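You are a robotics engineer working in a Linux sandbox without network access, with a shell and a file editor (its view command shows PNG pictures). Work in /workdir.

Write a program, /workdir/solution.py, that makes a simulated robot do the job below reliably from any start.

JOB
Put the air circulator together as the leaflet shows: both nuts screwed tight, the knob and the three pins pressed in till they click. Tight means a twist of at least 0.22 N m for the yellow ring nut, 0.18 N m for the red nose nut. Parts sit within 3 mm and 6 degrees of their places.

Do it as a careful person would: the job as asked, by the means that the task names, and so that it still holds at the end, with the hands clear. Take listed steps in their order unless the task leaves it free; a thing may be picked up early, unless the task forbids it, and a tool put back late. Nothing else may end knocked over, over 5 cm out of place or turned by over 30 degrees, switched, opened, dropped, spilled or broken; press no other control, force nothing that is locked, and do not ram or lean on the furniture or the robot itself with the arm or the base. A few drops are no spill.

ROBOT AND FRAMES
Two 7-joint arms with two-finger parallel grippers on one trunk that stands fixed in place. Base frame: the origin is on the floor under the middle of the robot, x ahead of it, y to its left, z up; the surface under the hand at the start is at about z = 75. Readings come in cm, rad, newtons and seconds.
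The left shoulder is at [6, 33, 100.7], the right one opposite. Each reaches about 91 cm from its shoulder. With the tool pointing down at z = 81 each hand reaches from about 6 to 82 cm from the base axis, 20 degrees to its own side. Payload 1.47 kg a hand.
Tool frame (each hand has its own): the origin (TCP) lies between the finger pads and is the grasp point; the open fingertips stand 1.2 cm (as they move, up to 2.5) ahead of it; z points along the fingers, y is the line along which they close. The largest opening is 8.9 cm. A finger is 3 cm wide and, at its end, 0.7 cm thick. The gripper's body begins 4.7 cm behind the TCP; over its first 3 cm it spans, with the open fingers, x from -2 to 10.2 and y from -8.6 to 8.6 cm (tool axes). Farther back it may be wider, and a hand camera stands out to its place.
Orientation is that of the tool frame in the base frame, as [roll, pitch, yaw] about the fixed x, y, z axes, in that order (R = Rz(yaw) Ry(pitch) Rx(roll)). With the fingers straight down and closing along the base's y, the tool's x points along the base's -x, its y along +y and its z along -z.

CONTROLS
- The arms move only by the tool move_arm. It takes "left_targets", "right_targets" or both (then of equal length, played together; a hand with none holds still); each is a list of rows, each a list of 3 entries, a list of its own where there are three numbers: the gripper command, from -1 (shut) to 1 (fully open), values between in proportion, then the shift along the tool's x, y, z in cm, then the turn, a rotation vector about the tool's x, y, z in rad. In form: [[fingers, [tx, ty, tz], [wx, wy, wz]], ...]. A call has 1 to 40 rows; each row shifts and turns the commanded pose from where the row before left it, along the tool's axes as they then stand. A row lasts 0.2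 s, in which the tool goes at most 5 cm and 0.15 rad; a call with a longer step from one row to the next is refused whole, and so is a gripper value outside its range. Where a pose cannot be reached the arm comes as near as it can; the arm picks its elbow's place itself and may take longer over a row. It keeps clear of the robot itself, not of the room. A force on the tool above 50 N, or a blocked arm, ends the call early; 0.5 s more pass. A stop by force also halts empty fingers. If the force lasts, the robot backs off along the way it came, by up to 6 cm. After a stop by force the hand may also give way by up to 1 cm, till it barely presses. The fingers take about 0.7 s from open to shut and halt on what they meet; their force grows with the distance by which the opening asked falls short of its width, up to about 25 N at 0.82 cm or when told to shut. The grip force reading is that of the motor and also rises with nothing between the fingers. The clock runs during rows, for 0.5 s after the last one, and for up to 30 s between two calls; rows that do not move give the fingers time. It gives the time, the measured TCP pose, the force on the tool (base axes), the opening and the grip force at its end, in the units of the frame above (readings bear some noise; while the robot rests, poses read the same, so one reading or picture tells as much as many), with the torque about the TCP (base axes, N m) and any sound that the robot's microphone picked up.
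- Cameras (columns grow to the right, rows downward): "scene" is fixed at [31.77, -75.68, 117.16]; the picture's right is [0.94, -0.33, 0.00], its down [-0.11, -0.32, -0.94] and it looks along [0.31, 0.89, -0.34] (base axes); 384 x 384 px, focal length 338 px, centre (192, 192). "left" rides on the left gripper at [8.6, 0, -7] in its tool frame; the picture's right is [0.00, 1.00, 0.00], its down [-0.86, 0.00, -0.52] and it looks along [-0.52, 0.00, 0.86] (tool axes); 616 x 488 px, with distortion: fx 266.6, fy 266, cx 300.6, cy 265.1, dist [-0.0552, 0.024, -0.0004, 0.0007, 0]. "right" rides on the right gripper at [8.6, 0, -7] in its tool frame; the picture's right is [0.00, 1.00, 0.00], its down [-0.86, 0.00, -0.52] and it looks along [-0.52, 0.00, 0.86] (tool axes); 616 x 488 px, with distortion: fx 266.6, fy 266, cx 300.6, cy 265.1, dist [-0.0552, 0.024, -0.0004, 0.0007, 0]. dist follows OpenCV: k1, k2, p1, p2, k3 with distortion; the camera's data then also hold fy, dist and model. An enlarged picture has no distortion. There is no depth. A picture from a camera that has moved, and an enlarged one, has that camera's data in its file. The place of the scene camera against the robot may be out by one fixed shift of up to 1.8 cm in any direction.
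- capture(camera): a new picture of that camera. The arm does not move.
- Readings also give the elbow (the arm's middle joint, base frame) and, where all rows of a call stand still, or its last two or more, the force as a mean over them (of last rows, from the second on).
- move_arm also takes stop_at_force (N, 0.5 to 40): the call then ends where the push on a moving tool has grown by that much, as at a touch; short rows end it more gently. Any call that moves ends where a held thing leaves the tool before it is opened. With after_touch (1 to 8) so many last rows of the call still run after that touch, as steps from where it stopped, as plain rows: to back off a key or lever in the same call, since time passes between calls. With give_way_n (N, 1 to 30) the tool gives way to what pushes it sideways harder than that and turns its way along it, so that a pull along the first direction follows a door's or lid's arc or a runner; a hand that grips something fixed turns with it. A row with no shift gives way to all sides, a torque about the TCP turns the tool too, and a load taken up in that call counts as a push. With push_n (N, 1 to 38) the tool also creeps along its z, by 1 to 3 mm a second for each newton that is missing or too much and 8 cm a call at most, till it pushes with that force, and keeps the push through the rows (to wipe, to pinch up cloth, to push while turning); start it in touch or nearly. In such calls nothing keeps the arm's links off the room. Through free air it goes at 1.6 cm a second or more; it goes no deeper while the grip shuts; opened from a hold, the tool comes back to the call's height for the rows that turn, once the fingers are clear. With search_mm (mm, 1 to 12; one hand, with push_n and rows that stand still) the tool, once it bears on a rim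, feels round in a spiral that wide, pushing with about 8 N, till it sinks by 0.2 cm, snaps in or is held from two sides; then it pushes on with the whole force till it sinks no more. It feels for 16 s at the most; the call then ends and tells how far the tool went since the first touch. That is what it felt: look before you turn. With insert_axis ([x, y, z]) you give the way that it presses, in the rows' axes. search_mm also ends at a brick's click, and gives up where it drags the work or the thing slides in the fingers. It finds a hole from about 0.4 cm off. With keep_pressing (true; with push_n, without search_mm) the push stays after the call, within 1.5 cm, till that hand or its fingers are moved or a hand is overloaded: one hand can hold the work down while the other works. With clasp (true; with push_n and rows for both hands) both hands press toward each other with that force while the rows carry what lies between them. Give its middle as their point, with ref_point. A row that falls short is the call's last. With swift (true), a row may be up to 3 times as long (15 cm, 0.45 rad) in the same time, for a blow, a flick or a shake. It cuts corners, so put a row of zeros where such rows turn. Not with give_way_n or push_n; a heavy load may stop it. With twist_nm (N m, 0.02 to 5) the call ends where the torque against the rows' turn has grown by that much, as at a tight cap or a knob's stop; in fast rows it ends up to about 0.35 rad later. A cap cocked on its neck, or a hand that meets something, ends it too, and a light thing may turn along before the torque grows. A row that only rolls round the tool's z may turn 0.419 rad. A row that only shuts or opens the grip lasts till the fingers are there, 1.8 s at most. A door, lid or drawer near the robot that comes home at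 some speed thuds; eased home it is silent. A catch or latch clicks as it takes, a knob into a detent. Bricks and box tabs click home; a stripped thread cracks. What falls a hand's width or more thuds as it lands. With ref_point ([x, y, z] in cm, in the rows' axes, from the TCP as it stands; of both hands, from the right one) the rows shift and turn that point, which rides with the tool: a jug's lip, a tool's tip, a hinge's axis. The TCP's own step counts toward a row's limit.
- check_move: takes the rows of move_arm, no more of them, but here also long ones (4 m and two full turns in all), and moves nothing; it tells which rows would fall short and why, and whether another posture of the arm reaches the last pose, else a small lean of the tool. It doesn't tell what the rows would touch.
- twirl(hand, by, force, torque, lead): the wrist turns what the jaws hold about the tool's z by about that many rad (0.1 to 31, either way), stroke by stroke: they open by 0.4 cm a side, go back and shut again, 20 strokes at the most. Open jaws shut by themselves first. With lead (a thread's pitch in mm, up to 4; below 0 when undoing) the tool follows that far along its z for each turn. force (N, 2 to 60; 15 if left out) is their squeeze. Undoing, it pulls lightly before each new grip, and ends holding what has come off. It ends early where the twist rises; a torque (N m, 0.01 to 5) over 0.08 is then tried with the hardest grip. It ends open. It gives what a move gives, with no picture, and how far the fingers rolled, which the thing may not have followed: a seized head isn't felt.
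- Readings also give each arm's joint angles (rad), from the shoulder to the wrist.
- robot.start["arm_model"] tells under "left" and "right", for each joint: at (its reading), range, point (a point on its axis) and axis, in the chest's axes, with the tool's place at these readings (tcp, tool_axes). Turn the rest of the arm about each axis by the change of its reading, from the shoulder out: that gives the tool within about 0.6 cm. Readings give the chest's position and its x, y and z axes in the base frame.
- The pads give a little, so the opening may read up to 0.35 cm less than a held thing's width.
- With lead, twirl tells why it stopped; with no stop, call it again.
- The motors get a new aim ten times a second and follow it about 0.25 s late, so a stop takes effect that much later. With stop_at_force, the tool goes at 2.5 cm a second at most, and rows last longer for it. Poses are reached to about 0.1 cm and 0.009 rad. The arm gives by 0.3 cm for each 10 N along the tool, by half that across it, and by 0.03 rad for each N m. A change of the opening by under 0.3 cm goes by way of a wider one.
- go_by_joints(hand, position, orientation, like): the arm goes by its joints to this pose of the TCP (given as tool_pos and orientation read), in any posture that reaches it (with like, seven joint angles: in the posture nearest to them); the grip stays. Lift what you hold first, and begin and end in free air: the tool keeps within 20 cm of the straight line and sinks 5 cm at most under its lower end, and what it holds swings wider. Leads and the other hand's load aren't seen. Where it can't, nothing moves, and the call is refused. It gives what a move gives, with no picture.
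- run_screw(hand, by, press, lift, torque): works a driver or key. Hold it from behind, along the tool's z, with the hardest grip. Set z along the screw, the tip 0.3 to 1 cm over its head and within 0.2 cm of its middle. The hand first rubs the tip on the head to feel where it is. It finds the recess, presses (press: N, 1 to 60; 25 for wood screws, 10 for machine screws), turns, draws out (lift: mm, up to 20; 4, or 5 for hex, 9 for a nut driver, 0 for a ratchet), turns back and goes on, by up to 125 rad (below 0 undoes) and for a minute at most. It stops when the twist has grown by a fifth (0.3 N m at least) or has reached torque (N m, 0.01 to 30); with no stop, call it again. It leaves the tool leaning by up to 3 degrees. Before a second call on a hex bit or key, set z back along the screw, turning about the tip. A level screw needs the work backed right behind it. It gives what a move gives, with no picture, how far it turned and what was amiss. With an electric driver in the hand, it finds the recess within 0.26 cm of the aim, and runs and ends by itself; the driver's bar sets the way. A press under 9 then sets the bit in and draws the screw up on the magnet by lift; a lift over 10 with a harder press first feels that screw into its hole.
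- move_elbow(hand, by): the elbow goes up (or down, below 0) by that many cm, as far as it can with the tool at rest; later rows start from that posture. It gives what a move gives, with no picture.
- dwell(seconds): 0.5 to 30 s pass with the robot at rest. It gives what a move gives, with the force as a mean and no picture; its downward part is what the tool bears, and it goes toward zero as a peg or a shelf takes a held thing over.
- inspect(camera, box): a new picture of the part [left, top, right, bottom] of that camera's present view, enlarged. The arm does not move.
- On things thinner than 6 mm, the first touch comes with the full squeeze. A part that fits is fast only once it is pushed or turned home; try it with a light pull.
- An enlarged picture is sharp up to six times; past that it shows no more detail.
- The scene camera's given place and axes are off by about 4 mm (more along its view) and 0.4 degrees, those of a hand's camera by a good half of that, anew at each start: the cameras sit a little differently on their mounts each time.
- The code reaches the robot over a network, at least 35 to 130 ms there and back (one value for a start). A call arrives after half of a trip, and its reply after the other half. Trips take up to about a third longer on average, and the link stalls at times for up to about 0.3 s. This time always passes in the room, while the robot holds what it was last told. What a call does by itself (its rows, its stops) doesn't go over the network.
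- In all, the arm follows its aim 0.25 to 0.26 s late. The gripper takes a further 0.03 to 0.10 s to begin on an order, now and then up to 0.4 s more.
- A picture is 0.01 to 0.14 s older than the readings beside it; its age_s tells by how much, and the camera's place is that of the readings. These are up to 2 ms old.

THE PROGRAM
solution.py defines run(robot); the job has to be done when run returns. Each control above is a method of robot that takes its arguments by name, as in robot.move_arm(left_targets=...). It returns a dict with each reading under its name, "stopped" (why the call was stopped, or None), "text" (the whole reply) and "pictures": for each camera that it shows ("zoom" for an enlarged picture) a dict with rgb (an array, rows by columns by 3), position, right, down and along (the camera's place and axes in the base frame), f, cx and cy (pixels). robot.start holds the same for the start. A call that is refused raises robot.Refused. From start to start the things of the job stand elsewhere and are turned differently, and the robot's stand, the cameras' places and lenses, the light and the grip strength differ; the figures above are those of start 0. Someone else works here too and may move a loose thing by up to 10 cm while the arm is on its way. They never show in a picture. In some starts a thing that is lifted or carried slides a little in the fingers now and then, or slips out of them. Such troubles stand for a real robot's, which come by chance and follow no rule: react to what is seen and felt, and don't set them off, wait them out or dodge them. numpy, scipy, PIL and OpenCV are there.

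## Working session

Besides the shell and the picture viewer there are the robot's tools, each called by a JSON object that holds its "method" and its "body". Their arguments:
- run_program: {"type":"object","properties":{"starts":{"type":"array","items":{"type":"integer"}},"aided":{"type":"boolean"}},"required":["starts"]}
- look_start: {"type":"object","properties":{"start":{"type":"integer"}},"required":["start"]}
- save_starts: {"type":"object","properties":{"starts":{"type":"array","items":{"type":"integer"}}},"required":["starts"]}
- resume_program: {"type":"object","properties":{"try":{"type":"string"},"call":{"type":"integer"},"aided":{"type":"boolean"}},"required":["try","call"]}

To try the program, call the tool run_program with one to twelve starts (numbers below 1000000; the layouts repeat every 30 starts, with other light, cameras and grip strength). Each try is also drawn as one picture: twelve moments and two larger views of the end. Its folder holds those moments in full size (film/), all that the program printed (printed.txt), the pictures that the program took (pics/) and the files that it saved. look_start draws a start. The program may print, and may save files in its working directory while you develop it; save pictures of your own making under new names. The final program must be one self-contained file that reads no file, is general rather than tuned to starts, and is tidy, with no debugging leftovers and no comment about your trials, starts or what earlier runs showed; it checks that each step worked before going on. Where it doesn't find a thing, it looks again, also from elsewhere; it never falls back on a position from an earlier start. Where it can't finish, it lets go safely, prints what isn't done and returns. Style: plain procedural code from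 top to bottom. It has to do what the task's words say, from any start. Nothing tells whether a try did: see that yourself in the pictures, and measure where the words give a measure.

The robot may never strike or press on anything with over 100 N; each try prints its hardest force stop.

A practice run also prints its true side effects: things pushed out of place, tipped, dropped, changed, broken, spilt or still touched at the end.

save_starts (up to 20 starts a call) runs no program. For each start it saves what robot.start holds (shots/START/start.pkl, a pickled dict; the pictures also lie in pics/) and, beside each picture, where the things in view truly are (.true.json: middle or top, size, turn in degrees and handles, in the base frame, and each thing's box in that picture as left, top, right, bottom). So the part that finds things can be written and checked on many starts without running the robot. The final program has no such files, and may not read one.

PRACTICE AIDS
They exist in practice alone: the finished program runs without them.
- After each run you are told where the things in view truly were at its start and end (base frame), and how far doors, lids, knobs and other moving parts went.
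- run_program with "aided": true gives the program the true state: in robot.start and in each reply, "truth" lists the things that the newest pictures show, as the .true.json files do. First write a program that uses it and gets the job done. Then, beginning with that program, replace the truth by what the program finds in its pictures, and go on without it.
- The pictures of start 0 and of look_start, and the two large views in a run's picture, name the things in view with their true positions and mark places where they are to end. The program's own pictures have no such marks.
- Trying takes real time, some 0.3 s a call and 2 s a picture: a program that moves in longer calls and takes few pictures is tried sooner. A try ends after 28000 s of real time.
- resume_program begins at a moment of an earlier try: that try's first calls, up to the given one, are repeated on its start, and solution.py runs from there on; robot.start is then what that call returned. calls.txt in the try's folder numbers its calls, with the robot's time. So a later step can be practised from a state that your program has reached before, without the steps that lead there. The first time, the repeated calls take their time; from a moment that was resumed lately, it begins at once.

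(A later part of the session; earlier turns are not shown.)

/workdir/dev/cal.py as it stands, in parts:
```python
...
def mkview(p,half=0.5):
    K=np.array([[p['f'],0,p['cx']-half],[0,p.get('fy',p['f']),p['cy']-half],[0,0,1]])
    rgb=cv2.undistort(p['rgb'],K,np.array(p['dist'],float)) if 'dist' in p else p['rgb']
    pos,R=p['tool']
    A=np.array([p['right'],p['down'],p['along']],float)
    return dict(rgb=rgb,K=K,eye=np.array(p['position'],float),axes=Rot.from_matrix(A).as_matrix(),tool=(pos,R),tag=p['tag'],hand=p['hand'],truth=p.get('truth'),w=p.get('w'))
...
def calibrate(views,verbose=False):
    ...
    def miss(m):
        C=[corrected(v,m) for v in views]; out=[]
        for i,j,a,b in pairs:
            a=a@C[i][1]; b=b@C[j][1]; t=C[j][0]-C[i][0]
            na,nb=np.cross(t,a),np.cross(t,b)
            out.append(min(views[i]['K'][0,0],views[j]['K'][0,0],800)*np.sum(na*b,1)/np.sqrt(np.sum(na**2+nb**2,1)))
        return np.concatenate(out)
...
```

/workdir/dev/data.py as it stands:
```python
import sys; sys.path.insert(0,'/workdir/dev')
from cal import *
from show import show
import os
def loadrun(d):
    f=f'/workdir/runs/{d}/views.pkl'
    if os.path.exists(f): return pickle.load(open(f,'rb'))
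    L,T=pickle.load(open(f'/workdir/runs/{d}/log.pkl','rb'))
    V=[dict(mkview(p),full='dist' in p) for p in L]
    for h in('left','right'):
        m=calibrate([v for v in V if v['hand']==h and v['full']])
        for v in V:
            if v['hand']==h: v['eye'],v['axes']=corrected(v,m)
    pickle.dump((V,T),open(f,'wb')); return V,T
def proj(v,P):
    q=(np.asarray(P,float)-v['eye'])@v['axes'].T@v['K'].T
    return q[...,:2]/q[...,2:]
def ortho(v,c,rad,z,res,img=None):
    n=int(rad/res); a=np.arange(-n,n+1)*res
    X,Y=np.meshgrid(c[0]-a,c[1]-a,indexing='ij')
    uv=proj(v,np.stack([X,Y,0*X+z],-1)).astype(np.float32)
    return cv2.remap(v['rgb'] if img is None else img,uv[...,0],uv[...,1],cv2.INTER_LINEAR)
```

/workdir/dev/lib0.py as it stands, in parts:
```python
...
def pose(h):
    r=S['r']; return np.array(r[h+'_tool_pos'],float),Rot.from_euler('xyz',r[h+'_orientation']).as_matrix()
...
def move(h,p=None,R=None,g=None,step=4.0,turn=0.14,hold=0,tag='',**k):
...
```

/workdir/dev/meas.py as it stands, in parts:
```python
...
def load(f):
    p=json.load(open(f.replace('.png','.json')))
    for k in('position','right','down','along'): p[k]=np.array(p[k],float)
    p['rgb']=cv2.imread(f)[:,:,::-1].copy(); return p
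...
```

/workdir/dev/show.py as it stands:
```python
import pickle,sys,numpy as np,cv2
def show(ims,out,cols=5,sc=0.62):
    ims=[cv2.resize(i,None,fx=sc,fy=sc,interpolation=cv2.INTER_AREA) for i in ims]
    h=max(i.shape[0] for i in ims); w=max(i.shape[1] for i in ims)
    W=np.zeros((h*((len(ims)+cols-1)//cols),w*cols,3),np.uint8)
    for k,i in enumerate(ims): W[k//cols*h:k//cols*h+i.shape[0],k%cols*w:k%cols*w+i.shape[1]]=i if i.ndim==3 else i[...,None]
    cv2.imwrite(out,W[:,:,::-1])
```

```bash
cd /workdir; python3 - <<'E'
import re
s=open('dev/cal.py').read()
s=s.replace("out.append(266*np.sum","out.append(min(views[i]['K'][0,0],views[j]['K'][0,0],800)*np.sum")
open('dev/cal.py','w').write(s)
E
cat > /tmp/c.py <<'E'
import sys; sys.path.insert(0,'/workdir/dev')
from data import *
np.set_printoptions(precision=3,suppress=True,linewidth=200)
for s in (0,7,13,14):
    L,T=pickle.load(open(f'/workdir/runs/018_start{s}/log.pkl','rb'))
    for h in('left','right'):
        V=[mkview(p) for p in L if p['hand']==h]
        print(s,h)
        calibrate([v for v in V if v['tag'] in('park','survey')],1)
        calibrate([v for v in V if v['tag'] in('text',)],1)
        calibrate([v for v in V if v['tag'] in('park','survey','text')],1)
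L,T=pickle.load(open(f'/workdir/runs/018_start13/log.pkl','rb'))
show([p['rgb'] for p in L[:11]+L[20:]],'/tmp/a.png',5)
E
python3 /tmp/c.py
```

```text
0 left
530 2272 rms 0.44 [-0.05  -0.22   0.307] [ 0.057  0.144 -0.191] sd [0.026 0.017 0.038] [0.02  0.023 0.023]
254 546 rms 1.24 [ 0.062 -0.268  0.222] [-0.111  0.017 -0.019] sd [0.082 0.062 0.04 ] [0.121 0.185 0.06 ]
849 4579 rms 0.41 [-0.058 -0.225  0.269] [ 0.017  0.204 -0.055] sd [0.011 0.005 0.019] [0.011 0.016 0.014]
0 right
817 2414 rms 0.41 [ 0.031 -0.209  0.071] [ 0.089 -0.21   0.045] sd [0.021 0.019 0.029] [0.021 0.018 0.018]
225 511 rms 0.37 [-0.36   0.045 -0.057] [0.558 0.716 0.22 ] sd [0.067 0.066 0.038] [0.13  0.151 0.059]
1097 5293 rms 0.39 [ 0.096 -0.17   0.043] [ 0.132 -0.244  0.045] sd [0.01  0.006 0.016] [0.011 0.013 0.012]
7 left
498 2248 rms 0.41 [ 0.184 -0.108 -0.216] [-0.102  0.16  -0.004] sd [0.024 0.021 0.043] [0.024 0.029 0.025]
274 505 rms 0.32 [ 0.234 -0.067 -0.053] [-0.016 -0.081 -0.026] sd [0.074 0.072 0.039] [0.144 0.166 0.06 ]
831 4450 rms 0.39 [ 0.158 -0.074 -0.138] [-0.049  0.143 -0.008] sd [0.009 0.006 0.02 ] [0.012 0.015 0.014]
7 right
611 1975 rms 0.46 [0.105 0.246 0.27 ] [-0.024  0.084 -0.157] sd [0.021 0.018 0.036] [0.021 0.021 0.023]
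156 418 rms 0.48 [-2.043 -0.976  1.127] [-2.283  3.322 -0.995] sd [0.033 0.019 0.066] [0.049 0.054 0.04 ]
887 3886 rms 0.42 [0.084 0.269 0.174] [ 0.015  0.156 -0.196] sd [0.011 0.007 0.016] [0.013 0.017 0.013]
13 left
547 2271 rms 0.43 [-0.184 -0.207  0.447] [-0.037 -0.067  0.017] sd [0.02  0.018 0.037] [0.02  0.025 0.023]
223 402 rms 0.23 [-0.083 -0.073  0.485] [ 0.288 -0.289 -0.068] sd [0.029 0.056 0.026] [0.11  0.058 0.053]
840 4508 rms 0.39 [-0.148 -0.2    0.435] [ 0.    -0.117 -0.114] sd [0.009 0.007 0.02 ] [0.012 0.016 0.016]
13 right
493 1841 rms 0.44 [ 0.056 -0.005 -0.035] [ 0.046  0.137 -0.129] sd [0.026 0.018 0.04 ] [0.021 0.025 0.024]
255 485 rms 0.34 [-0.016  0.043  0.059] [ 0.161  0.084 -0.205] sd [0.063 0.054 0.03 ] [0.105 0.133 0.052]
816 3711 rms 0.39 [-0.053  0.019 -0.014] [ 0.088  0.221 -0.184] sd [0.012 0.008 0.015] [0.014 0.018 0.014]
14 left
514 2093 rms 0.43 [-0.321  0.135  0.704] [-0.125  0.062 -0.167] sd [0.025 0.02  0.039] [0.023 0.022 0.025]
185 422 rms 0.25 [-0.036  0.665  0.926] [ 0.92  -0.642  0.429] sd [0.033 0.032 0.031] [0.064 0.063 0.037]
758 4039 rms 0.41 [-0.326  0.126  0.804] [-0.146  0.041 -0.096] sd [0.01  0.008 0.02 ] [0.014 0.017 0.016]
14 right
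684 1919 rms 0.45 [0.047 0.098 0.399] [-0.331 -0.155  0.231] sd [0.027 0.021 0.038] [0.023 0.02  0.022]
221 390 rms 0.27 [-0.203  0.508  0.225] [0.447 0.539 0.568] sd [0.027 0.034 0.027] [0.065 0.051 0.039]
934 3788 rms 0.41 [0.114 0.124 0.335] [-0.291 -0.165  0.194] sd [0.011 0.007 0.017] [0.013 0.014 0.013]
```

View /tmp/a.png

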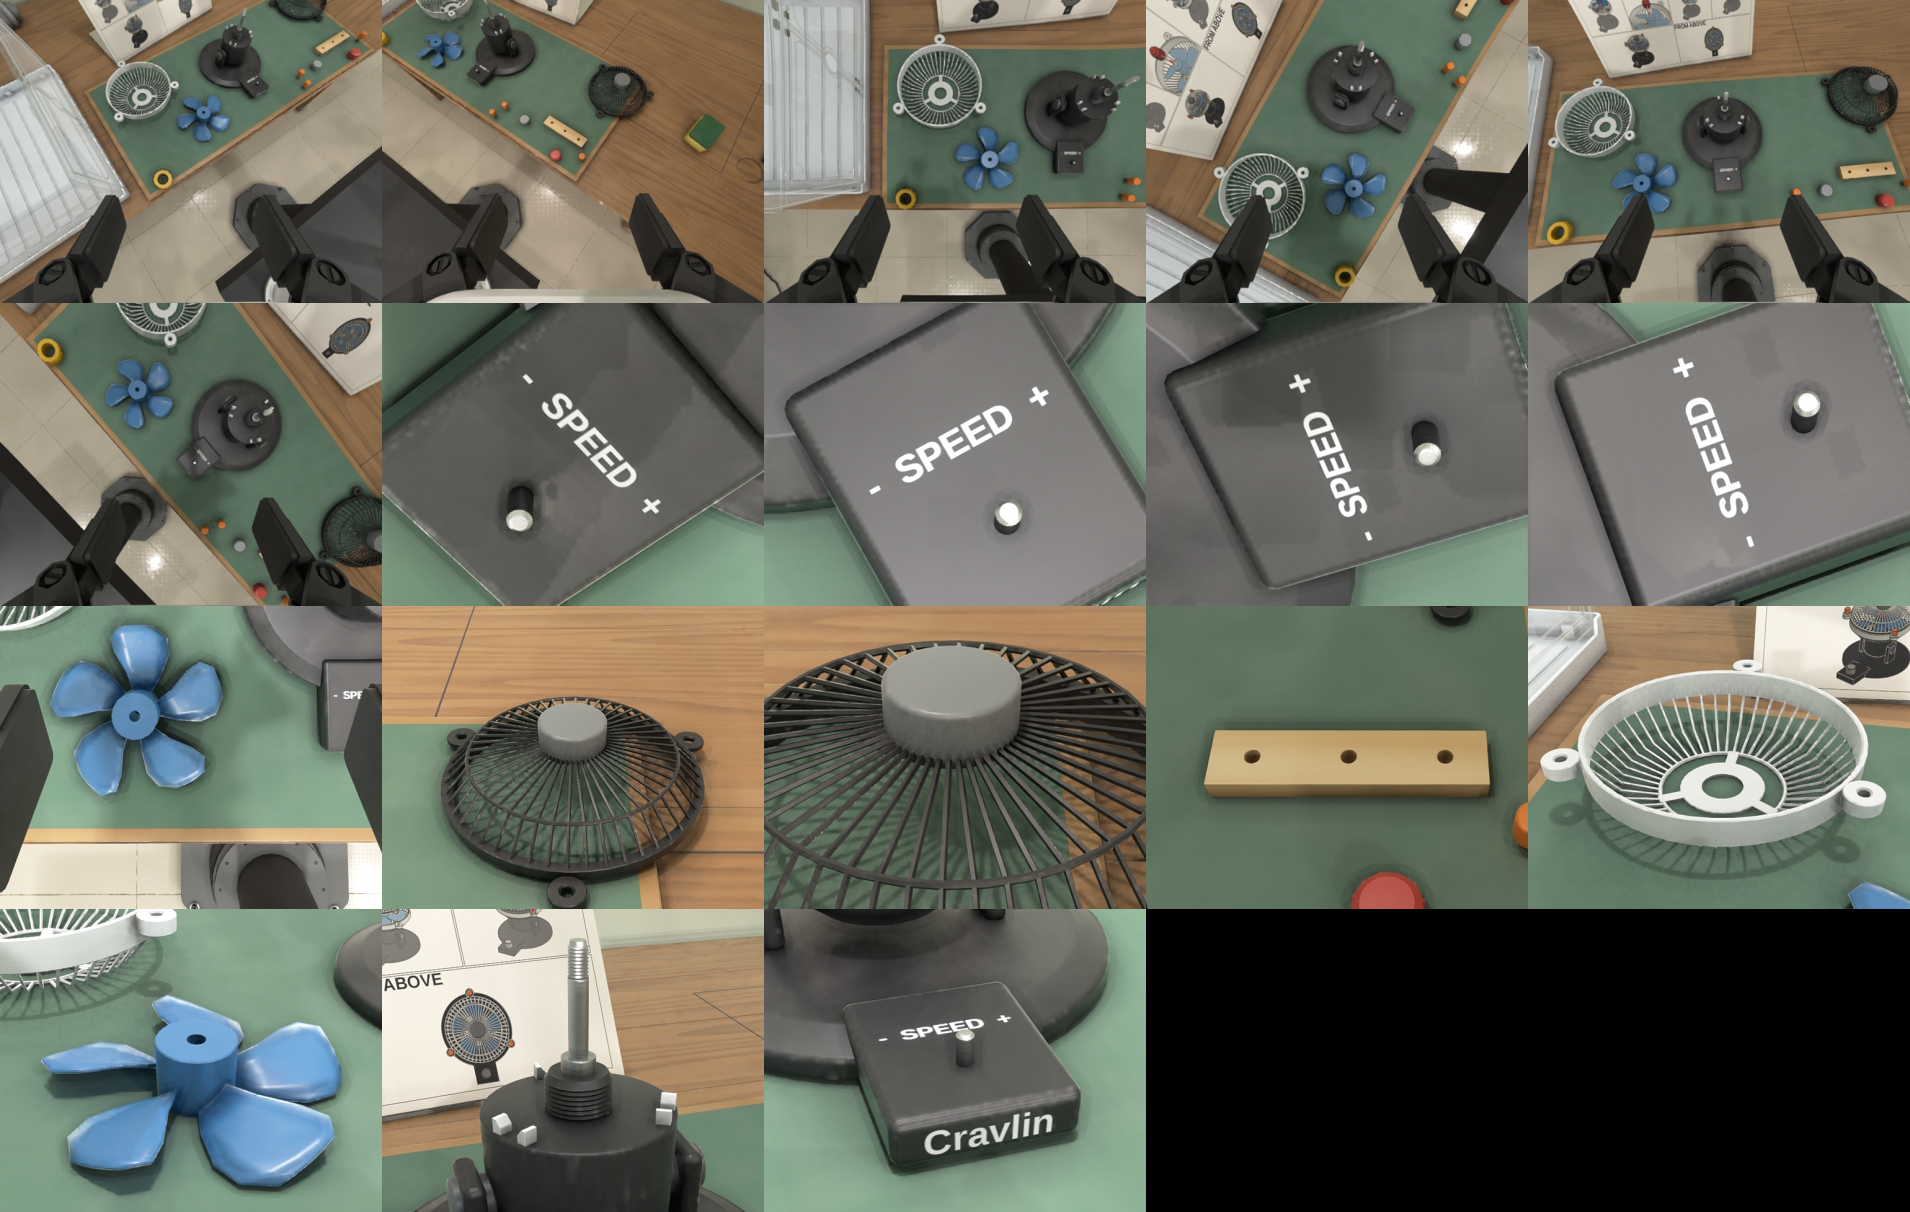

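```bash
cd /workdir; python3 - <<'E'
s=open('dev/data.py').read()
s=s.replace("if v['hand']==h and v['full']","if v['hand']==h and (v['full'] or v['tag']=='text')")
open('dev/data.py','w').write(s)
E
cat > /tmp/c.py <<'E'
import sys; sys.path.insert(0,'/workdir/dev')
from data import *
np.set_printoptions(precision=3,suppress=True,linewidth=200)
ims=[]
for s in (0,7,13,14):
    V,T=loadrun(f'018_start{s}')
    for v in V:
        if v['tag']!='fingers': continue
        p,R=v['tool']; row=[]
        for sg in(-1,1):
            X,Y=np.meshgrid(np.arange(2.2,0.4,-0.01),sg*4.8+np.arange(-0.9,0.9,0.01),indexing='ij')
            uv=proj(v,p+np.stack([X,Y,0*X+1.23],-1)@R.T).astype(np.float32)
            im=cv2.remap(v['rgb'],uv[...,0],uv[...,1],cv2.INTER_CUBIC); im=(255*(im/255)**.6).astype(np.uint8)
            im[70,:]=(255,0,0); im[:,int(90-sg*35)]=(255,0,0); im[:,int(90+sg*35)]=(255,0,0); row.append(im)
        ims.append(np.hstack(row)); print(v['w'])
show(ims,'/tmp/a.png',4,1.2)
E
python3 /tmp/c.py
```

```text
8.88
8.84
8.89
8.89
8.88
8.87
8.88
8.89
```

View /tmp/a.png

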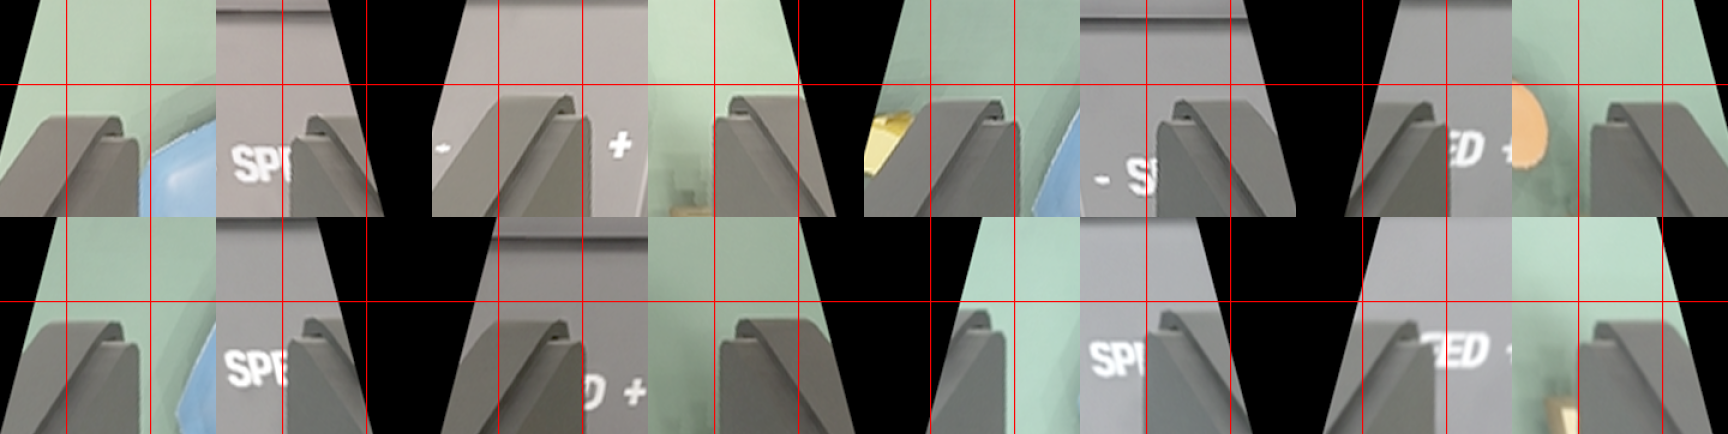

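```bash
cd /workdir; cat > /tmp/c.py <<'E'
import sys; sys.path.insert(0,'/workdir/dev')
from data import *
# mean picture of the gripper seen from a nominal camera
acc=0;n=0;ims=[]
for d in ['018_start%d'%s for s in(0,7,13,14)]+['017_start%d'%s for s in(1,6,9,12)]:
    V,T=loadrun(d)
    for h in('left','right'):
        F=[v for v in V if v['hand']==h and v['full'] and v['w']>8.8]
        im=np.median([v['rgb'] for v in F],0)
        ims.append((im,F[0]))
im,v=ims[3]
big=cv2.resize((255*(im/255)**.5).astype(np.uint8)[270:],None,fx=3,fy=3,interpolation=cv2.INTER_CUBIC)
p,R=v['tool']
def seg(a,b,c=(255,0,0)):
    u=(proj(v,p+np.array([a,b])@R.T)-[0,270]+.5)*3-.5; cv2.line(big,tuple((u[0]*16).astype(int)),tuple((u[1]*16).astype(int)),c,1,cv2.LINE_AA,4)
w=v['w']/2;t=1.23
for s in(-1,1):
    seg([1.2,s*w,t-.1],[-1.2,s*w,t-.1]); seg([-1.3,s*w,t-.2],[-1.3,s*w,t-3.5]); seg([1.45,s*(w+.2),t-.1],[1.45,s*(w+.7),t-.1]); seg([1.45,s*(w+.7),t-.1],[1.45,s*(w+.7),t-1],(0,255,0));seg([1.45,s*(w+.2),t-.1],[1.45,s*(w+.2),t-3.5],(0,255,0))
seg([2.5,-3,-4.7],[2.5,3,-4.7])
cv2.imwrite('/tmp/a.png',big[:,:,::-1])
V,T=loadrun('018_start13')
show([(255*(v['rgb']/255)**.5).astype(np.uint8) for v in V if v['tag']=='fingers'],'/tmp/b.png',2,1.5)
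E
python3 /tmp/c.py
```

```text
(no output)
```

View /tmp/a.png

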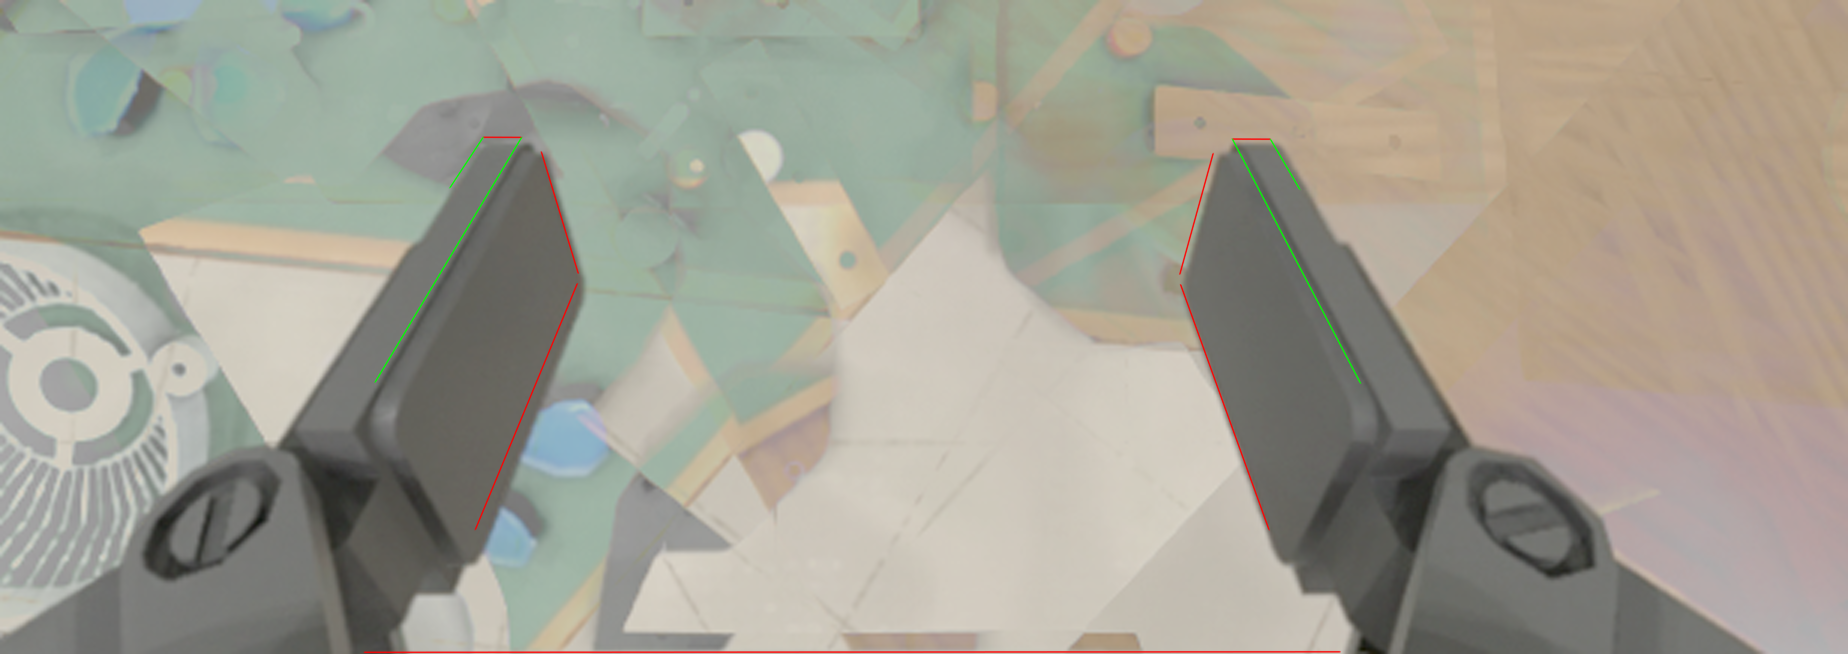

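```bash
cd /workdir; cat > dev/fit0.py <<'E'
import numpy as np, cv2
from scipy.spatial.transform import Rotation as Rot
from scipy.ndimage import gaussian_filter1d
def project(view,P):
    q=(np.asarray(P,float)-view['eye'])@view['axes'].T@view['K'].T
    return q[...,:2]/np.maximum(q[...,2:],0.1)
def tones(rgb):
    l=np.log(rgb.astype(np.float32)+8)
    return np.stack([l[...,0]-l[...,1],l[...,2]-l[...,1],0.4*l.mean(-1)],-1)
def sample(img,uv):
    uv=uv.astype(np.float32); return cv2.remap(img,uv[...,0],uv[...,1],cv2.INTER_LINEAR,borderMode=cv2.BORDER_REPLICATE)
def line(a,b,n):
    a,b=np.array(a,float),np.array(b,float); return np.c_[np.linspace(a,b,n),np.tile(b-a,(n,1))/np.linalg.norm(b-a)]
STEPS=np.linspace(-1,1,41)
def profiles(view,edges,pivot,reach):
    P,T=edges[:,:3],edges[:,3:]
    uv=project(view,P); t=project(view,P+0.01*T)-uv; t/=np.linalg.norm(t,axis=1,keepdims=True)+1e-9; n=t[:,::-1]*[1,-1]
    scale=view['K'][0,0]/np.median((P-view['eye'])@view['axes'][2])
    span=max(reach*scale,4)
    moves=[np.broadcast_to(e,P.shape) for e in np.eye(3)]+[np.cross(e,P-pivot) for e in np.eye(3)]
    J=np.stack([np.sum((project(view,P+1e-3*m)-uv)*n,1)/1e-3/span for m in moves],1)
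    blur=max(0.6,span/20); img=cv2.GaussianBlur(view['tones'],(0,0),blur)
    at=uv[:,None]+span*STEPS[:,None]*n[:,None]; d=max(1,blur)
    g=sum(sample(img,at+d*(n+k*t)[:,None])-sample(img,at+d*(k*t-n)[:,None]) for k in(-1.5,0,1.5))/3
    g=np.linalg.norm(g,axis=2)
    h,w=img.shape[:2]; ok=(uv>2).all(1)&(uv<[w-3,h-3]).all(1)
    return J[ok],g[ok],span/scale,ok
E
cat > /tmp/c.py <<'E'
import sys; sys.path.insert(0,'/workdir/dev')
from data import *
from fit0 import *
np.set_printoptions(precision=3,suppress=True,linewidth=200)
C=[]
for d in ['018_start%d'%s for s in(0,7,13,14)]+['017_start%d'%s for s in(1,6,9,12)]:
    V,T=loadrun(d)
    for h in('left','right'):
        F=[v for v in V if v['hand']==h and v['full'] and v['w']>8.8][:5]
        im=np.percentile([v['rgb'] for v in F],75,axis=0); v=F[0]; p,R=v['tool']
        C.append(dict(rgb=im,tones=tones(im)*np.float32([.3,.3,1]),K=v['K'],eye=R.T@(v['eye']-p),axes=v['axes']@R,w=np.mean([v['w'] for v in F])))
pickle.dump(C,open('/tmp/C.pkl','wb'))
t=1.23
L=np.array([[1.1,0,-.1,-1.1,0,-.1],[-1.3,0,-.3,-1.3,0,-3.3],[1.45,.25,-.2,1.45,.6,-.2],[1.45,.7,-.3,1.45,.7,-1],[1.0,1.2,-1.3,1.0,1.2,-3.3]])
def model(L,w):
    out=[]
    for s in(-1,1):
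        for l in L: out.append(line((l[:3]+[0,w/2,t])*[1,s,1],(l[3:]+[0,w/2,t])*[1,s,1],12))
    return np.vstack(out)
def offs(c,L,reach):
    J,g,span,ok=profiles(c,model(L,c['w']),c['eye'],reach)
    wt=np.maximum(g-0.6*g.max(1,keepdims=True),0); return J*span,(wt@STEPS)/wt.sum(1)*span
for it in range(6):
    O=[]
    for c in C:
        J,o=offs(c,L,0.25 if it<2 else .12)
        if it>=2:
            d=np.linalg.lstsq(J[:,:3],o,rcond=None)[0]; c['d']=d; 
        O.append((J,o))
    if it>=2:
        m=np.mean([c['d'] for c in C],0)
        for c in C: c['eye']=c['eye']-(c['d']-m); c['tot']=c.get('tot',0)-(c['d']-m)
        O=[offs(c,L,.12) for c in C]
    for k in range(len(L)):
        A=[];b=[]; ax=0 if k==2 else 1
        for J,o in O:
            for si,s in enumerate((-1,1)):
                sl=slice((si*len(L)+k)*12,(si*len(L)+k+1)*12); u=np.linspace(0,1,12); j=J[sl,ax]*(s if ax else 1)
                A.append(np.c_[j*(1-u),j*u]); b.append(o[sl])
        d=np.linalg.lstsq(np.vstack(A),np.concatenate(b),rcond=None)[0]; L[k,ax]+=d[0]; L[k,3+ax]+=d[1]
print(L)
for c in C:
    J,o=offs(c,L,.12); 
    d6=np.linalg.solve(J.T@J/.02**2+np.diag([0,0,0]+[1/.003**2]*3),J.T@o/.02**2)
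    print(round(c['w'],3),'shift',c['tot'],'err',c['eye']-[8.6,0,-7],'rms %.3f'%o.std(),'rot',np.degrees(d6[3:]), 'siftrot',np.degrees(Rot.from_matrix(c['axes'].T@np.array([[0,1,0],[-.857,0,-.515],[-.515,0,.857]])).as_rotvec()))
print(np.mean([c['eye'] for c in C],0))
E
python3 /tmp/c.py
```

```text
[[ 1.1    0.002 -0.1   -1.1    0.008 -0.1  ]
 [-1.3   -0.067 -0.3   -1.3   -0.081 -3.3  ]
 [ 1.519  0.25  -0.2    1.524  0.6   -0.2  ]
 [ 1.45   0.758 -0.3    1.45   0.758 -1.   ]
 [ 1.     1.161 -1.3    1.     1.2   -3.3  ]]
8.88 shift [ 0.024 -0.036  0.036] err [-0.087 -0.203  0.276] rms 0.012 rot [-0.04  -0.017  0.047] siftrot [ 0.024 -0.053 -0.059]
8.84 shift [ 0.06  0.02 -0.12] err [ 0.033 -0.144 -0.063] rms 0.010 rot [ 0.057 -0.085 -0.106] siftrot [ 0.29  -0.422  0.012]
8.89 shift [ 0.011 -0.035 -0.062] err [ 0.09  -0.078 -0.216] rms 0.013 rot [ 0.006 -0.023  0.015] siftrot [-0.112  0.107  0.09 ]
8.89 shift [ 0.06  -0.055  0.024] err [0.018 0.206 0.227] rms 0.011 rot [ 0.05   0.01  -0.075] siftrot [-0.126 -0.027 -0.297]
8.88 shift [-0.047 -0.023  0.118] err [-0.291 -0.214  0.45 ] rms 0.011 rot [ 0.032  0.038 -0.21 ] siftrot [-0.082 -0.173 -0.119]
8.87 shift [ 0.075 -0.022  0.028] err [-0.103 -0.027  0.013] rms 0.010 rot [ 0.066  0.04  -0.086] siftrot [ 0.028  0.068 -0.257]
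8.88 shift [-0.019  0.031 -0.014] err [-0.391  0.116  0.76 ] rms 0.010 rot [ 0.091  0.095 -0.058] siftrot [-0.132 -0.11  -0.151]
8.89 shift [-0.003  0.075 -0.021] err [-0.002  0.115  0.41 ] rms 0.013 rot [ 0.018 -0.029  0.069] siftrot [-0.351 -0.349  0.167]
8.9 shift [-0.025 -0.045  0.09 ] err [-0.421 -0.108  0.186] rms 0.010 rot [-0.009  0.081 -0.002] siftrot [ 0.12  -0.304  0.135]
8.88 shift [ 0.007 -0.061 -0.013] err [-0.016  0.101 -0.367] rms 0.011 rot [ 0.029  0.003 -0.021] siftrot [ 0.039 -0.08  -0.09 ]
8.88 shift [-0.069 -0.001  0.012] err [0.049 0.112 0.426] rms 0.013 rot [ 0.027 -0.147 -0.011] siftrot [ 0.054 -0.335  0.234]
8.88 shift [-0.047  0.012 -0.099] err [-0.512  0.113  0.239] rms 0.010 rot [ 0.097  0.079 -0.034] siftrot [-0.016 -0.385  0.014]
8.87 shift [-0.066  0.073 -0.013] err [ 0.123 -0.11   0.161] rms 0.013 rot [ 0.034 -0.081  0.079] siftrot [ 0.092 -0.082 -0.069]
8.87 shift [-0.011  0.062 -0.044] err [-0.244  0.02   0.164] rms 0.009 rot [ 0.012 -0.05  -0.11 ] siftrot [ 0.213 -0.265 -0.152]
8.9 shift [0.021 0.004 0.044] err [-0.243 -0.076  0.047] rms 0.010 rot [ 0.031  0.05  -0.048] siftrot [-0.073  0.029 -0.09 ]
8.87 shift [0.031 0.001 0.033] err [-0.308 -0.075 -0.153] rms 0.011 rot [-0.04   0.049 -0.02 ] siftrot [ 0.212 -0.002 -0.066]
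[ 8.456 -0.016 -6.84 ]
```

```bash
cd /workdir; cat > dev/fit1.py <<'E'
import numpy as np, cv2
from scipy.spatial.transform import Rotation as Rot
UP=np.array([0.,0,1])
STEPS=np.linspace(-1,1,41)
def unit(v): return v/(np.linalg.norm(v,axis=-1,keepdims=True)+1e-9)
def turn(v): return Rot.from_rotvec(v).as_matrix()
def project(view,P):
    q=(np.asarray(P,float)-view['eye'])@view['axes'].T@view['K'].T
    return q[...,:2]/np.maximum(q[...,2:],0.1)
def tones(rgb):
    l=np.log(rgb.astype(np.float32)+8)
    return np.stack([l[...,0]-l[...,1],l[...,2]-l[...,1],0.4*l.mean(-1)],-1)
def sample(img,uv):
    uv=uv.astype(np.float32); return cv2.remap(img,uv[...,0],uv[...,1],cv2.INTER_LINEAR,borderMode=cv2.BORDER_REPLICATE)
def line(a,b,n):
    a,b=np.array(a,float),np.array(b,float); return np.c_[np.linspace(a,b,n),np.tile(unit(b-a),(n,1))]
def circle(r,z,n,x=0,y=0):
    a=np.arange(n)*2*np.pi/n; c,s=np.cos(a),np.sin(a)
    return np.c_[x+r*c,y+r*s,0*a+z,-s,c,0*a]
def placed(edges,pose): return np.c_[pose[0]+edges[:,:3]@pose[1].T,edges[:,3:]@pose[1].T]
def silhouette(profile,pose,view,n):
    P=placed(np.vstack([circle(r,z,48) for r,z in profile]),pose)[:,:3]
    uv=project(view,P); hull=cv2.convexHull(uv.astype(np.float32),returnPoints=False)[:,0]; hull=np.r_[hull,hull[0]]
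    run=np.r_[0,np.cumsum(np.linalg.norm(np.diff(uv[hull],axis=0),axis=1))]
    at=lambda s: np.stack([np.interp(s%1*run[-1],run,P[hull,k]) for k in range(3)],1)
    s=np.arange(n)/n
    return np.c_[at(s),unit(at(s+0.01)-at(s-0.01))]
def outline(model,pose,view):
    found=[]; cover=np.zeros(view['rgb'].shape[:2],np.uint8)
    facing=(view['eye']-pose[0])@pose[1][:,2]
    if 'top' in model and facing>3: found.append(placed(model['top'],pose))
    if 'bottom' in model and facing<-1: found.append(placed(model['bottom'],pose))
    for profile,n in model.get('solids',[]):
        e=silhouette(profile,pose,view,n); uv=project(view,e[:,:3])
        found.append(e[sample(cover,uv[None])[0]==0])
        cv2.fillConvexPoly(cover,np.round(uv).astype(np.int32),1)
    return np.vstack(found)
def find_edges(view,edges,pivot,reach):
    uv=project(view,edges[:,:3]); h,w=view['rgb'].shape[:2]
    seen=(uv>3).all(1)&(uv<[w-4,h-4]).all(1)
    if 'hidden' in view: seen&=sample(view['hidden'],uv[None])[0]==0
    if not seen.any(): return np.zeros((0,6)),np.zeros((0,41)),np.zeros((0,41))
    P,T,uv=edges[seen,:3],edges[seen,3:],uv[seen]
    t=unit(project(view,P+0.01*T)-uv); n=t[:,::-1]*[1,-1]
    span=max(5,reach*view['K'][0,0]/np.median((P-view['eye'])@view['axes'][2]))
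    moves=list(np.eye(3))+[np.cross(e,P-pivot) for e in np.eye(3)]
    J=np.stack([np.sum((project(view,P+1e-3*m)-uv)*n,1)/1e-3/span for m in moves],1)
    blur=max(0.7,span/25); img=cv2.GaussianBlur(view['tones'],(0,0),blur); d=max(1.2,blur)
    at=uv[:,None]+span*STEPS[:,None]*n[:,None]
    I=[[sample(img,at+d*(a*n+b*t)[:,None]) for a in(-1,1)] for b in(-1.5,1.5)]
    across=np.linalg.norm(I[0][1]+I[1][1]-I[0][0]-I[1][0],axis=2)/2
    along=np.linalg.norm(I[1][0]+I[1][1]-I[0][0]-I[0][1],axis=2)/3
    before,after=np.roll(across,1,1),np.roll(across,-1,1)
    peak=(across>before)&(across>=after); peak[:,[0,-1]]=False
    sharp=np.maximum(across-1.5*along,0)
    where=STEPS+0.025*(after-before)/np.maximum(2*across-before-after,1e-6)*peak
    return J,peak*sharp**2/(sharp**2+0.035**2),where
def fit(model,pose,views,spread,reach,frame=np.eye(3),finest=0.1):
    p,R=pose; basis=np.kron(np.eye(2),frame)*spread; gone=np.zeros(6); rng=np.random.default_rng(0)
    reaches=[r for r in reach/1.8**np.arange(8) if r>finest]+[finest]*2
    for level,r in enumerate(reaches):
        pivot=p+model.get('middle',0)*R[:,2]
        J,strength,where=(np.vstack(a) for a in zip(*[find_edges(v,outline(model,(p,R),v),pivot,r) for v in views]))
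        if len(J)<12: return pose,0.
        J=J@basis; step=np.zeros(6)
        if level<len(reaches)-2:
            ridge=(strength[:,None,:]*np.exp(-((STEPS[:,None]-STEPS)/0.11)**2)).max(2)
            width=np.minimum(1,0.35/(np.sqrt((J**2).mean(0))+1e-6))
            for _ in range(4):
                tries=step+width*rng.normal(size=(1200,6))
                hit=ridge[np.arange(len(J)),np.clip(np.round(20*(tries@J.T+1)).astype(int),0,40)]
                best=tries[np.argsort(0.5*((gone+tries)**2).sum(1)-60*hit.mean(1))[:15]]
                step,width=best[:4].mean(0),0.7*best.std(0)+0.2*width
        for soft in(0.2,0.15,0.15):
            vote=strength*np.exp(-((where-(J@step)[:,None])/soft)**2/2)
            weight=vote.max(1); aim=where[np.arange(len(J)),vote.argmax(1)]
            A=J.T*weight*40/len(J)/soft**2
            step=np.linalg.solve(A@J+np.eye(6),A@aim-gone)
        gone+=step; move=basis@step
        R=turn(move[3:])@R; p=pivot+move[:3]-model.get('middle',0)*R[:,2]
    return (p,R),float((strength*np.exp(-(where/0.35)**2)).max(1).mean())
def draw(view,model,pose,gamma=.7):
    im=(255*(view['rgb']/255)**gamma).astype(np.uint8)
    for u in project(view,outline(model,pose,view)[:,:3]): cv2.circle(im,tuple(int(x) for x in np.round(u*16)),16,(255,0,255),-1,cv2.LINE_AA,4)
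    return im
half=[line([1.1,4.44,1.13],[-1.1,4.45,1.13],14),line([-1.3,4.37,.93],[-1.3,4.36,-2.07],14),line([1.52,4.69,1.03],[1.52,5.04,1.03],10),line([1.45,5.2,.93],[1.45,5.2,.23],6),line([1,5.6,-.07],[1,5.64,-2.07],14)]
FINGERS=dict(top=np.vstack(half+[e*[1,-1,1,1,-1,1] for e in half]))
E
cat > dev/data2.py <<'E'
import sys; sys.path.insert(0,'/workdir/dev')
from cal import mkview,calibrate,corrected,pickle,time
from show import show
from fit1 import *
import os
np.set_printoptions(precision=2,suppress=True,linewidth=200)
RUNS=['018_start%d'%s for s in(0,7,13,14)]+['017_start%d'%s for s in(1,6,9,12)]
def loadrun(d,rot=True):
    f=f'/workdir/runs/{d}/views{int(rot)}.pkl'
    if not os.path.exists(f):
        if rot: V,T=pickle.load(open(f'/workdir/runs/{d}/views.pkl','rb'))
        else:
            L,T=pickle.load(open(f'/workdir/runs/{d}/log.pkl','rb')); V=[dict(mkview(p),full='dist' in p) for p in L]
        for h in('left','right'):
            F=[v for v in V if v['hand']==h and v['full'] and v['w']>8.8][:3]
            im=np.percentile([v['rgb'] for v in F],75,axis=0); v=F[0]; p,R=v['tool']
            c=dict(rgb=im,tones=tones(im),K=v['K'],eye=R.T@(v['eye']-p),axes=v['axes']@R)
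            M=dict(top=FINGERS['top']*[1,1,-1,1,1,-1]*[1,-1,1,1,-1,1]); (q,_),sc=fit(M,(np.zeros(3),np.diag([1.,-1,-1])),[c],[.3,.3,.4,0,0,0],0.9)
            print(d,h,-q,round(sc,2))
            for v in V:
                if v['hand']==h: v['eye']=v['eye']-v['tool'][1]@q
        pickle.dump((V,T),open(f,'wb'))
    V,T=pickle.load(open(f,'rb'))
    for v in V: v['tones']=tones(v['rgb'])
    return V,T
if __name__=='__main__':
    for d in RUNS: loadrun(d); loadrun(d,False)
E
time python3 dev/data2.py
```

```text
018_start0 left [ 0.02 -0.05  0.04] 0.95
018_start0 right [ 0.09  0.   -0.16] 0.95
018_start0 left [-0.01 -0.27  0.34] 0.94
018_start0 right [ 0.16 -0.19 -0.15] 0.95
018_start7 left [ 0.   -0.05 -0.05] 0.96
018_start7 right [ 0.05 -0.08  0.03] 0.95
018_start7 left [ 0.18 -0.12 -0.17] 0.96
018_start7 right [0.15 0.23 0.23] 0.94
018_start13 left [-0.05 -0.04  0.12] 0.94
018_start13 right [ 0.08 -0.04  0.02] 0.94
018_start13 left [-0.21 -0.22  0.54] 0.95
018_start13 right [0.06 0.   0.04] 0.95
018_start14 left [-0.02  0.01 -0.01] 0.95
018_start14 right [-0.01  0.05 -0.  ] 0.94
018_start14 left [-0.34  0.18  0.8 ] 0.94
018_start14 right [0.09 0.18 0.3 ] 0.87
017_start1 left [-0.04 -0.06  0.11] 0.97
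017_start1 right [ 0.01 -0.08 -0.01] 0.97
017_start1 left [-0.39 -0.22  0.21] 0.96
017_start1 right [ 0.09  0.02 -0.44] 0.97
017_start6 left [-0.07 -0.02  0.01] 0.94
017_start6 right [-0.04 -0.01 -0.1 ] 0.96
017_start6 left [0.04 0.03 0.39] 0.94
017_start6 right [-0.49  0.09  0.09] 0.93
017_start9 left [-0.06  0.06 -0.02] 0.95
017_start9 right [-0.    0.04 -0.05] 0.96
017_start9 left [ 0.16 -0.06  0.15] 0.93
017_start9 right [-0.13  0.04  0.08] 0.96
017_start12 left [ 0.01 -0.01  0.07] 0.96
017_start12 right [ 0.04 -0.02  0.02] 0.97
017_start12 left [-0.15 -0.07  0.16] 0.95
017_start12 right [-0.13 -0.14 -0.18] 0.96
real	0m24.061s
user	0m24.830s
sys	0m4.427s
```

```bash
cd /workdir; cat > dev/models.py <<'E'
from fit1 import *
EARS=[10.15*np.array([np.cos(a),np.sin(a)]) for a in np.arange(3)*2*np.pi/3]
def ears(r,z,n): return [circle(r,z,n,*e) for e in EARS]
M={
'knob':dict(middle=.9,solids=[([(1.33,0),(1.33,1.6),(1.2,1.75)],70)],top=circle(1.2,1.75,30)),
'nose':dict(middle=1,solids=[([(1.42,0),(1.42,1.5),(1.1,2.0)],70)],top=circle(1.1,2.0,30)),
'ring':dict(middle=.7,solids=[([(2.2,0),(2.2,1.4)],70)],top=circle(1.42,1.4,40)),
'pin':dict(middle=1.85,solids=[([(.8,1.05),(.8,2.55),(.7,2.65)],60),([(.17,0),(.3,.4),(.3,1.05)],30)],top=circle(.7,2.65,20)),
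'impeller':dict(middle=3,top=np.vstack([circle(1.8,3,60),circle(.45,3,30)])),
'rear':dict(middle=2,top=np.vstack([circle(8.75,4.6,80),circle(8.45,4.6,40),circle(1.47,.3,30),circle(3,.3,40)]+ears(1.2,4.6,20)+ears(.45,4.6,12))),
'front':dict(middle=2,top=np.vstack([circle(8.75,.8,80),circle(2.1,5.4,40)]+ears(1.2,.8,20)+ears(.45,.8,12))),
}
KEY={'speed knob':'knob','nose':'nose','ring nut':'ring','push pin':'pin','impeller':'impeller','rear':'rear','black front':'front'}
def Rz(a): return turn([0,0,a])
def truepose(t):
    k=[v for n,v in KEY.items() if n in t['name']]
    if not k: return None,None
    k=k[0]; a=np.radians(t['yaw']+90); off={'rear':1.15,'front':1.15,'impeller':.45}.get(k,0)
    return k,(np.array([t['centre'][0]-off*np.cos(a),t['centre'][1]-off*np.sin(a),t['foot_top_z'][0]]),Rz(a))
def closeups(V,T):
    out=[]
    for t in T:
        k,pose=truepose(t)
        if not k: continue
        vs=[v for v in V if v['tag']==t['name'] and not v['full'] and np.linalg.norm(project(v,t['centre'])-[308,244])<60]
        if vs: out.append((k,pose,vs,t))
    return out
def tilt(R): return np.degrees(np.arccos(np.clip(R[2,2],-1,1)))
E
cat > /tmp/c.py <<'E'
import sys; sys.path.insert(0,'/workdir/dev')
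from data2 import *
from models import *
H={}; ims=[]
for d in RUNS[4:]:
    V,T=loadrun(d)
    for k,pose,vs,t in closeups(V,T):
        if t['tilt']>2: continue
        q,sc=fit(M[k],pose,vs,[.3,.3,.02,0,0,.05 if k in('rear','front') else 0],.6)
        big=k in('rear','front')
        for c in ([(0,0)] if not big else [(0,0)]+EARS):
            ear=c[0]!=0; key=k+'ear'*int(ear)
            rs=np.arange(0.1,1.7 if ear else 9.3 if big else 2.7,.02 if not big or ear else .04); zs=np.arange(6 if big else 3.5,-.3,-.04)
            if ear: zs=np.arange(1.5,-1.5,-.04)+(4.4 if k=='rear' else .8)
            a=np.arange(48)*2*np.pi/48
            for v in vs:
                img=cv2.GaussianBlur(v['tones'],(0,0),.8)
                Z,Rr,A=np.meshgrid(zs,rs,a,indexing='ij')
                P=q[0]+np.stack([c[0]+Rr*np.cos(A),c[1]+Rr*np.sin(A),Z],-1)@q[1].T
                I=sample(img,project(v,P).reshape(len(zs),-1,2)).reshape(len(zs),len(rs),48,3)
                g=np.linalg.norm(np.gradient(I,axis=1),axis=3); H[key]=(H.get(key,(0,))[0]+(g/(g+.03)).mean(2),rs,zs)
        print(k,q[0]-pose[0],round(sc,2),end=' | ')
    print()
for k,(h,rs,zs) in H.items():
    from scipy.ndimage import maximum_filter
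    pk=(h==maximum_filter(h,(15,5)))&(h>h.min()+.35*(h.max()-h.min()))
    print(k,sorted([(round(float(rs[j]),2),round(float(zs[i]),2),round(float(h[i,j]/h.max()),2)) for i,j in zip(*np.nonzero(pk))],key=lambda a:-a[2])[:9])
E
time python3 /tmp/c.py
```

```text
rear [ 0.16 -0.03  0.  ] 0.38 | impeller [ 0.15 -0.07  0.01] 0.52 | front [ 0.13 -0.09  0.  ] 0.35 | knob [ 0.05 -0.    0.03] 0.56 | ring [ 0.03 -0.04  0.02] 0.72 | pin [-0.02  0.04  0.01] 0.49 | pin [-0.02 -0.01 -0.01] 0.55 | pin [-0.05 -0.01 -0.01] 0.53 | 
rear [ 0.12 -0.05 -0.  ] 0.37 | impeller [-0.25  0.02  0.  ] 0.48 | front [ 0.17 -0.38  0.  ] 0.28 | knob [-0.02 -0.03  0.04] 0.69 | ring [0.02 0.04 0.05] 0.67 | nose [-0.04  0.02 -0.  ] 0.48 | pin [-0.07  0.01  0.01] 0.62 | pin [-0.07 -0.03 -0.01] 0.57 | 
rear [ 0.08  0.02 -0.01] 0.42 | impeller [-0.    0.02  0.01] 0.54 | front [0.12 0.06 0.  ] 0.26 | knob [-0.05  0.05  0.  ] 0.58 | ring [-0.1  -0.01 -0.  ] 0.54 | nose [-0.05  0.02 -0.01] 0.52 | pin [-0.09  0.02 -0.02] 0.62 | pin [-0.03  0.03 -0.01] 0.63 | pin [-0.04  0.03 -0.01] 0.66 | 
rear [ 0.11 -0.05 -0.01] 0.37 | impeller [ 0.05 -0.09  0.  ] 0.46 | front [0.11 0.39 0.  ] 0.33 | knob [-0.07  0.1   0.02] 0.57 | ring [-0.01 -0.06  0.  ] 0.7 | nose [-0.01 -0.01 -0.01] 0.49 | pin [-0.03 -0.02 -0.01] 0.59 | pin [-0.02 -0.05 -0.01] 0.72 | 
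rear [(1.46, 0.28, 1.0), (9.02, 4.56, 0.93), (2.98, 0.28, 0.9), (4.22, 0.24, 0.9), (8.62, 4.56, 0.62), (3.9, 3.2, 0.57), (3.98, 2.52, 0.57), (8.58, 3.12, 0.53), (8.26, 5.48, 0.51)]
rearear [(0.34, 4.38, 1.0), (1.16, 4.46, 0.83), (0.2, 3.94, 0.72), (0.32, 5.46, 0.46), (0.32, 5.9, 0.43), (0.72, 5.14, 0.39)]
impeller [(0.42, 2.94, 1.0), (1.9, 2.82, 0.82), (0.22, 2.38, 0.68), (0.1, 3.5, 0.59), (0.3, 1.38, 0.59), (1.9, -0.26, 0.42)]
front [(6.82, 3.88, 1.0), (6.7, 4.16, 0.99), (7.1, 3.2, 0.96), (8.1, 1.16, 0.96), (8.22, 0.48, 0.94), (7.3, 2.4, 0.93), (6.18, 5.64, 0.86), (7.14, 4.4, 0.8), (8.74, -0.24, 0.8)]
frontear [(0.1, 0.9, 1.0), (0.4, 0.9, 0.92), (1.1, -0.22, 0.76), (1.18, -0.62, 0.75), (1.14, 0.66, 0.74), (0.4, -0.42, 0.7), (0.8, 0.5, 0.64), (0.76, 1.38, 0.6)]
knob [(1.34, 1.58, 1.0), (1.2, 1.78, 0.67), (1.42, 0.26, 0.67), (1.46, 1.38, 0.61), (1.58, 1.1, 0.54)]
ring [(1.44, 1.38, 1.0), (2.28, 1.3, 0.97), (2.36, 0.18, 0.84), (1.44, 0.1, 0.84), (2.1, 2.74, 0.68), (1.32, 2.66, 0.67), (1.2, 0.82, 0.67), (1.18, 2.9, 0.56), (0.1, 2.3, 0.47)]
pin [(0.78, 2.42, 1.0), (0.8, 1.1, 0.85), (0.82, 0.42, 0.71), (1.02, 1.98, 0.45)]
nose [(1.46, 1.42, 1.0), (1.1, 1.82, 0.79), (1.54, 0.18, 0.77), (1.16, 0.7, 0.52)]
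real	0m43.075s
user	0m44.458s
sys	0m2.679s
```

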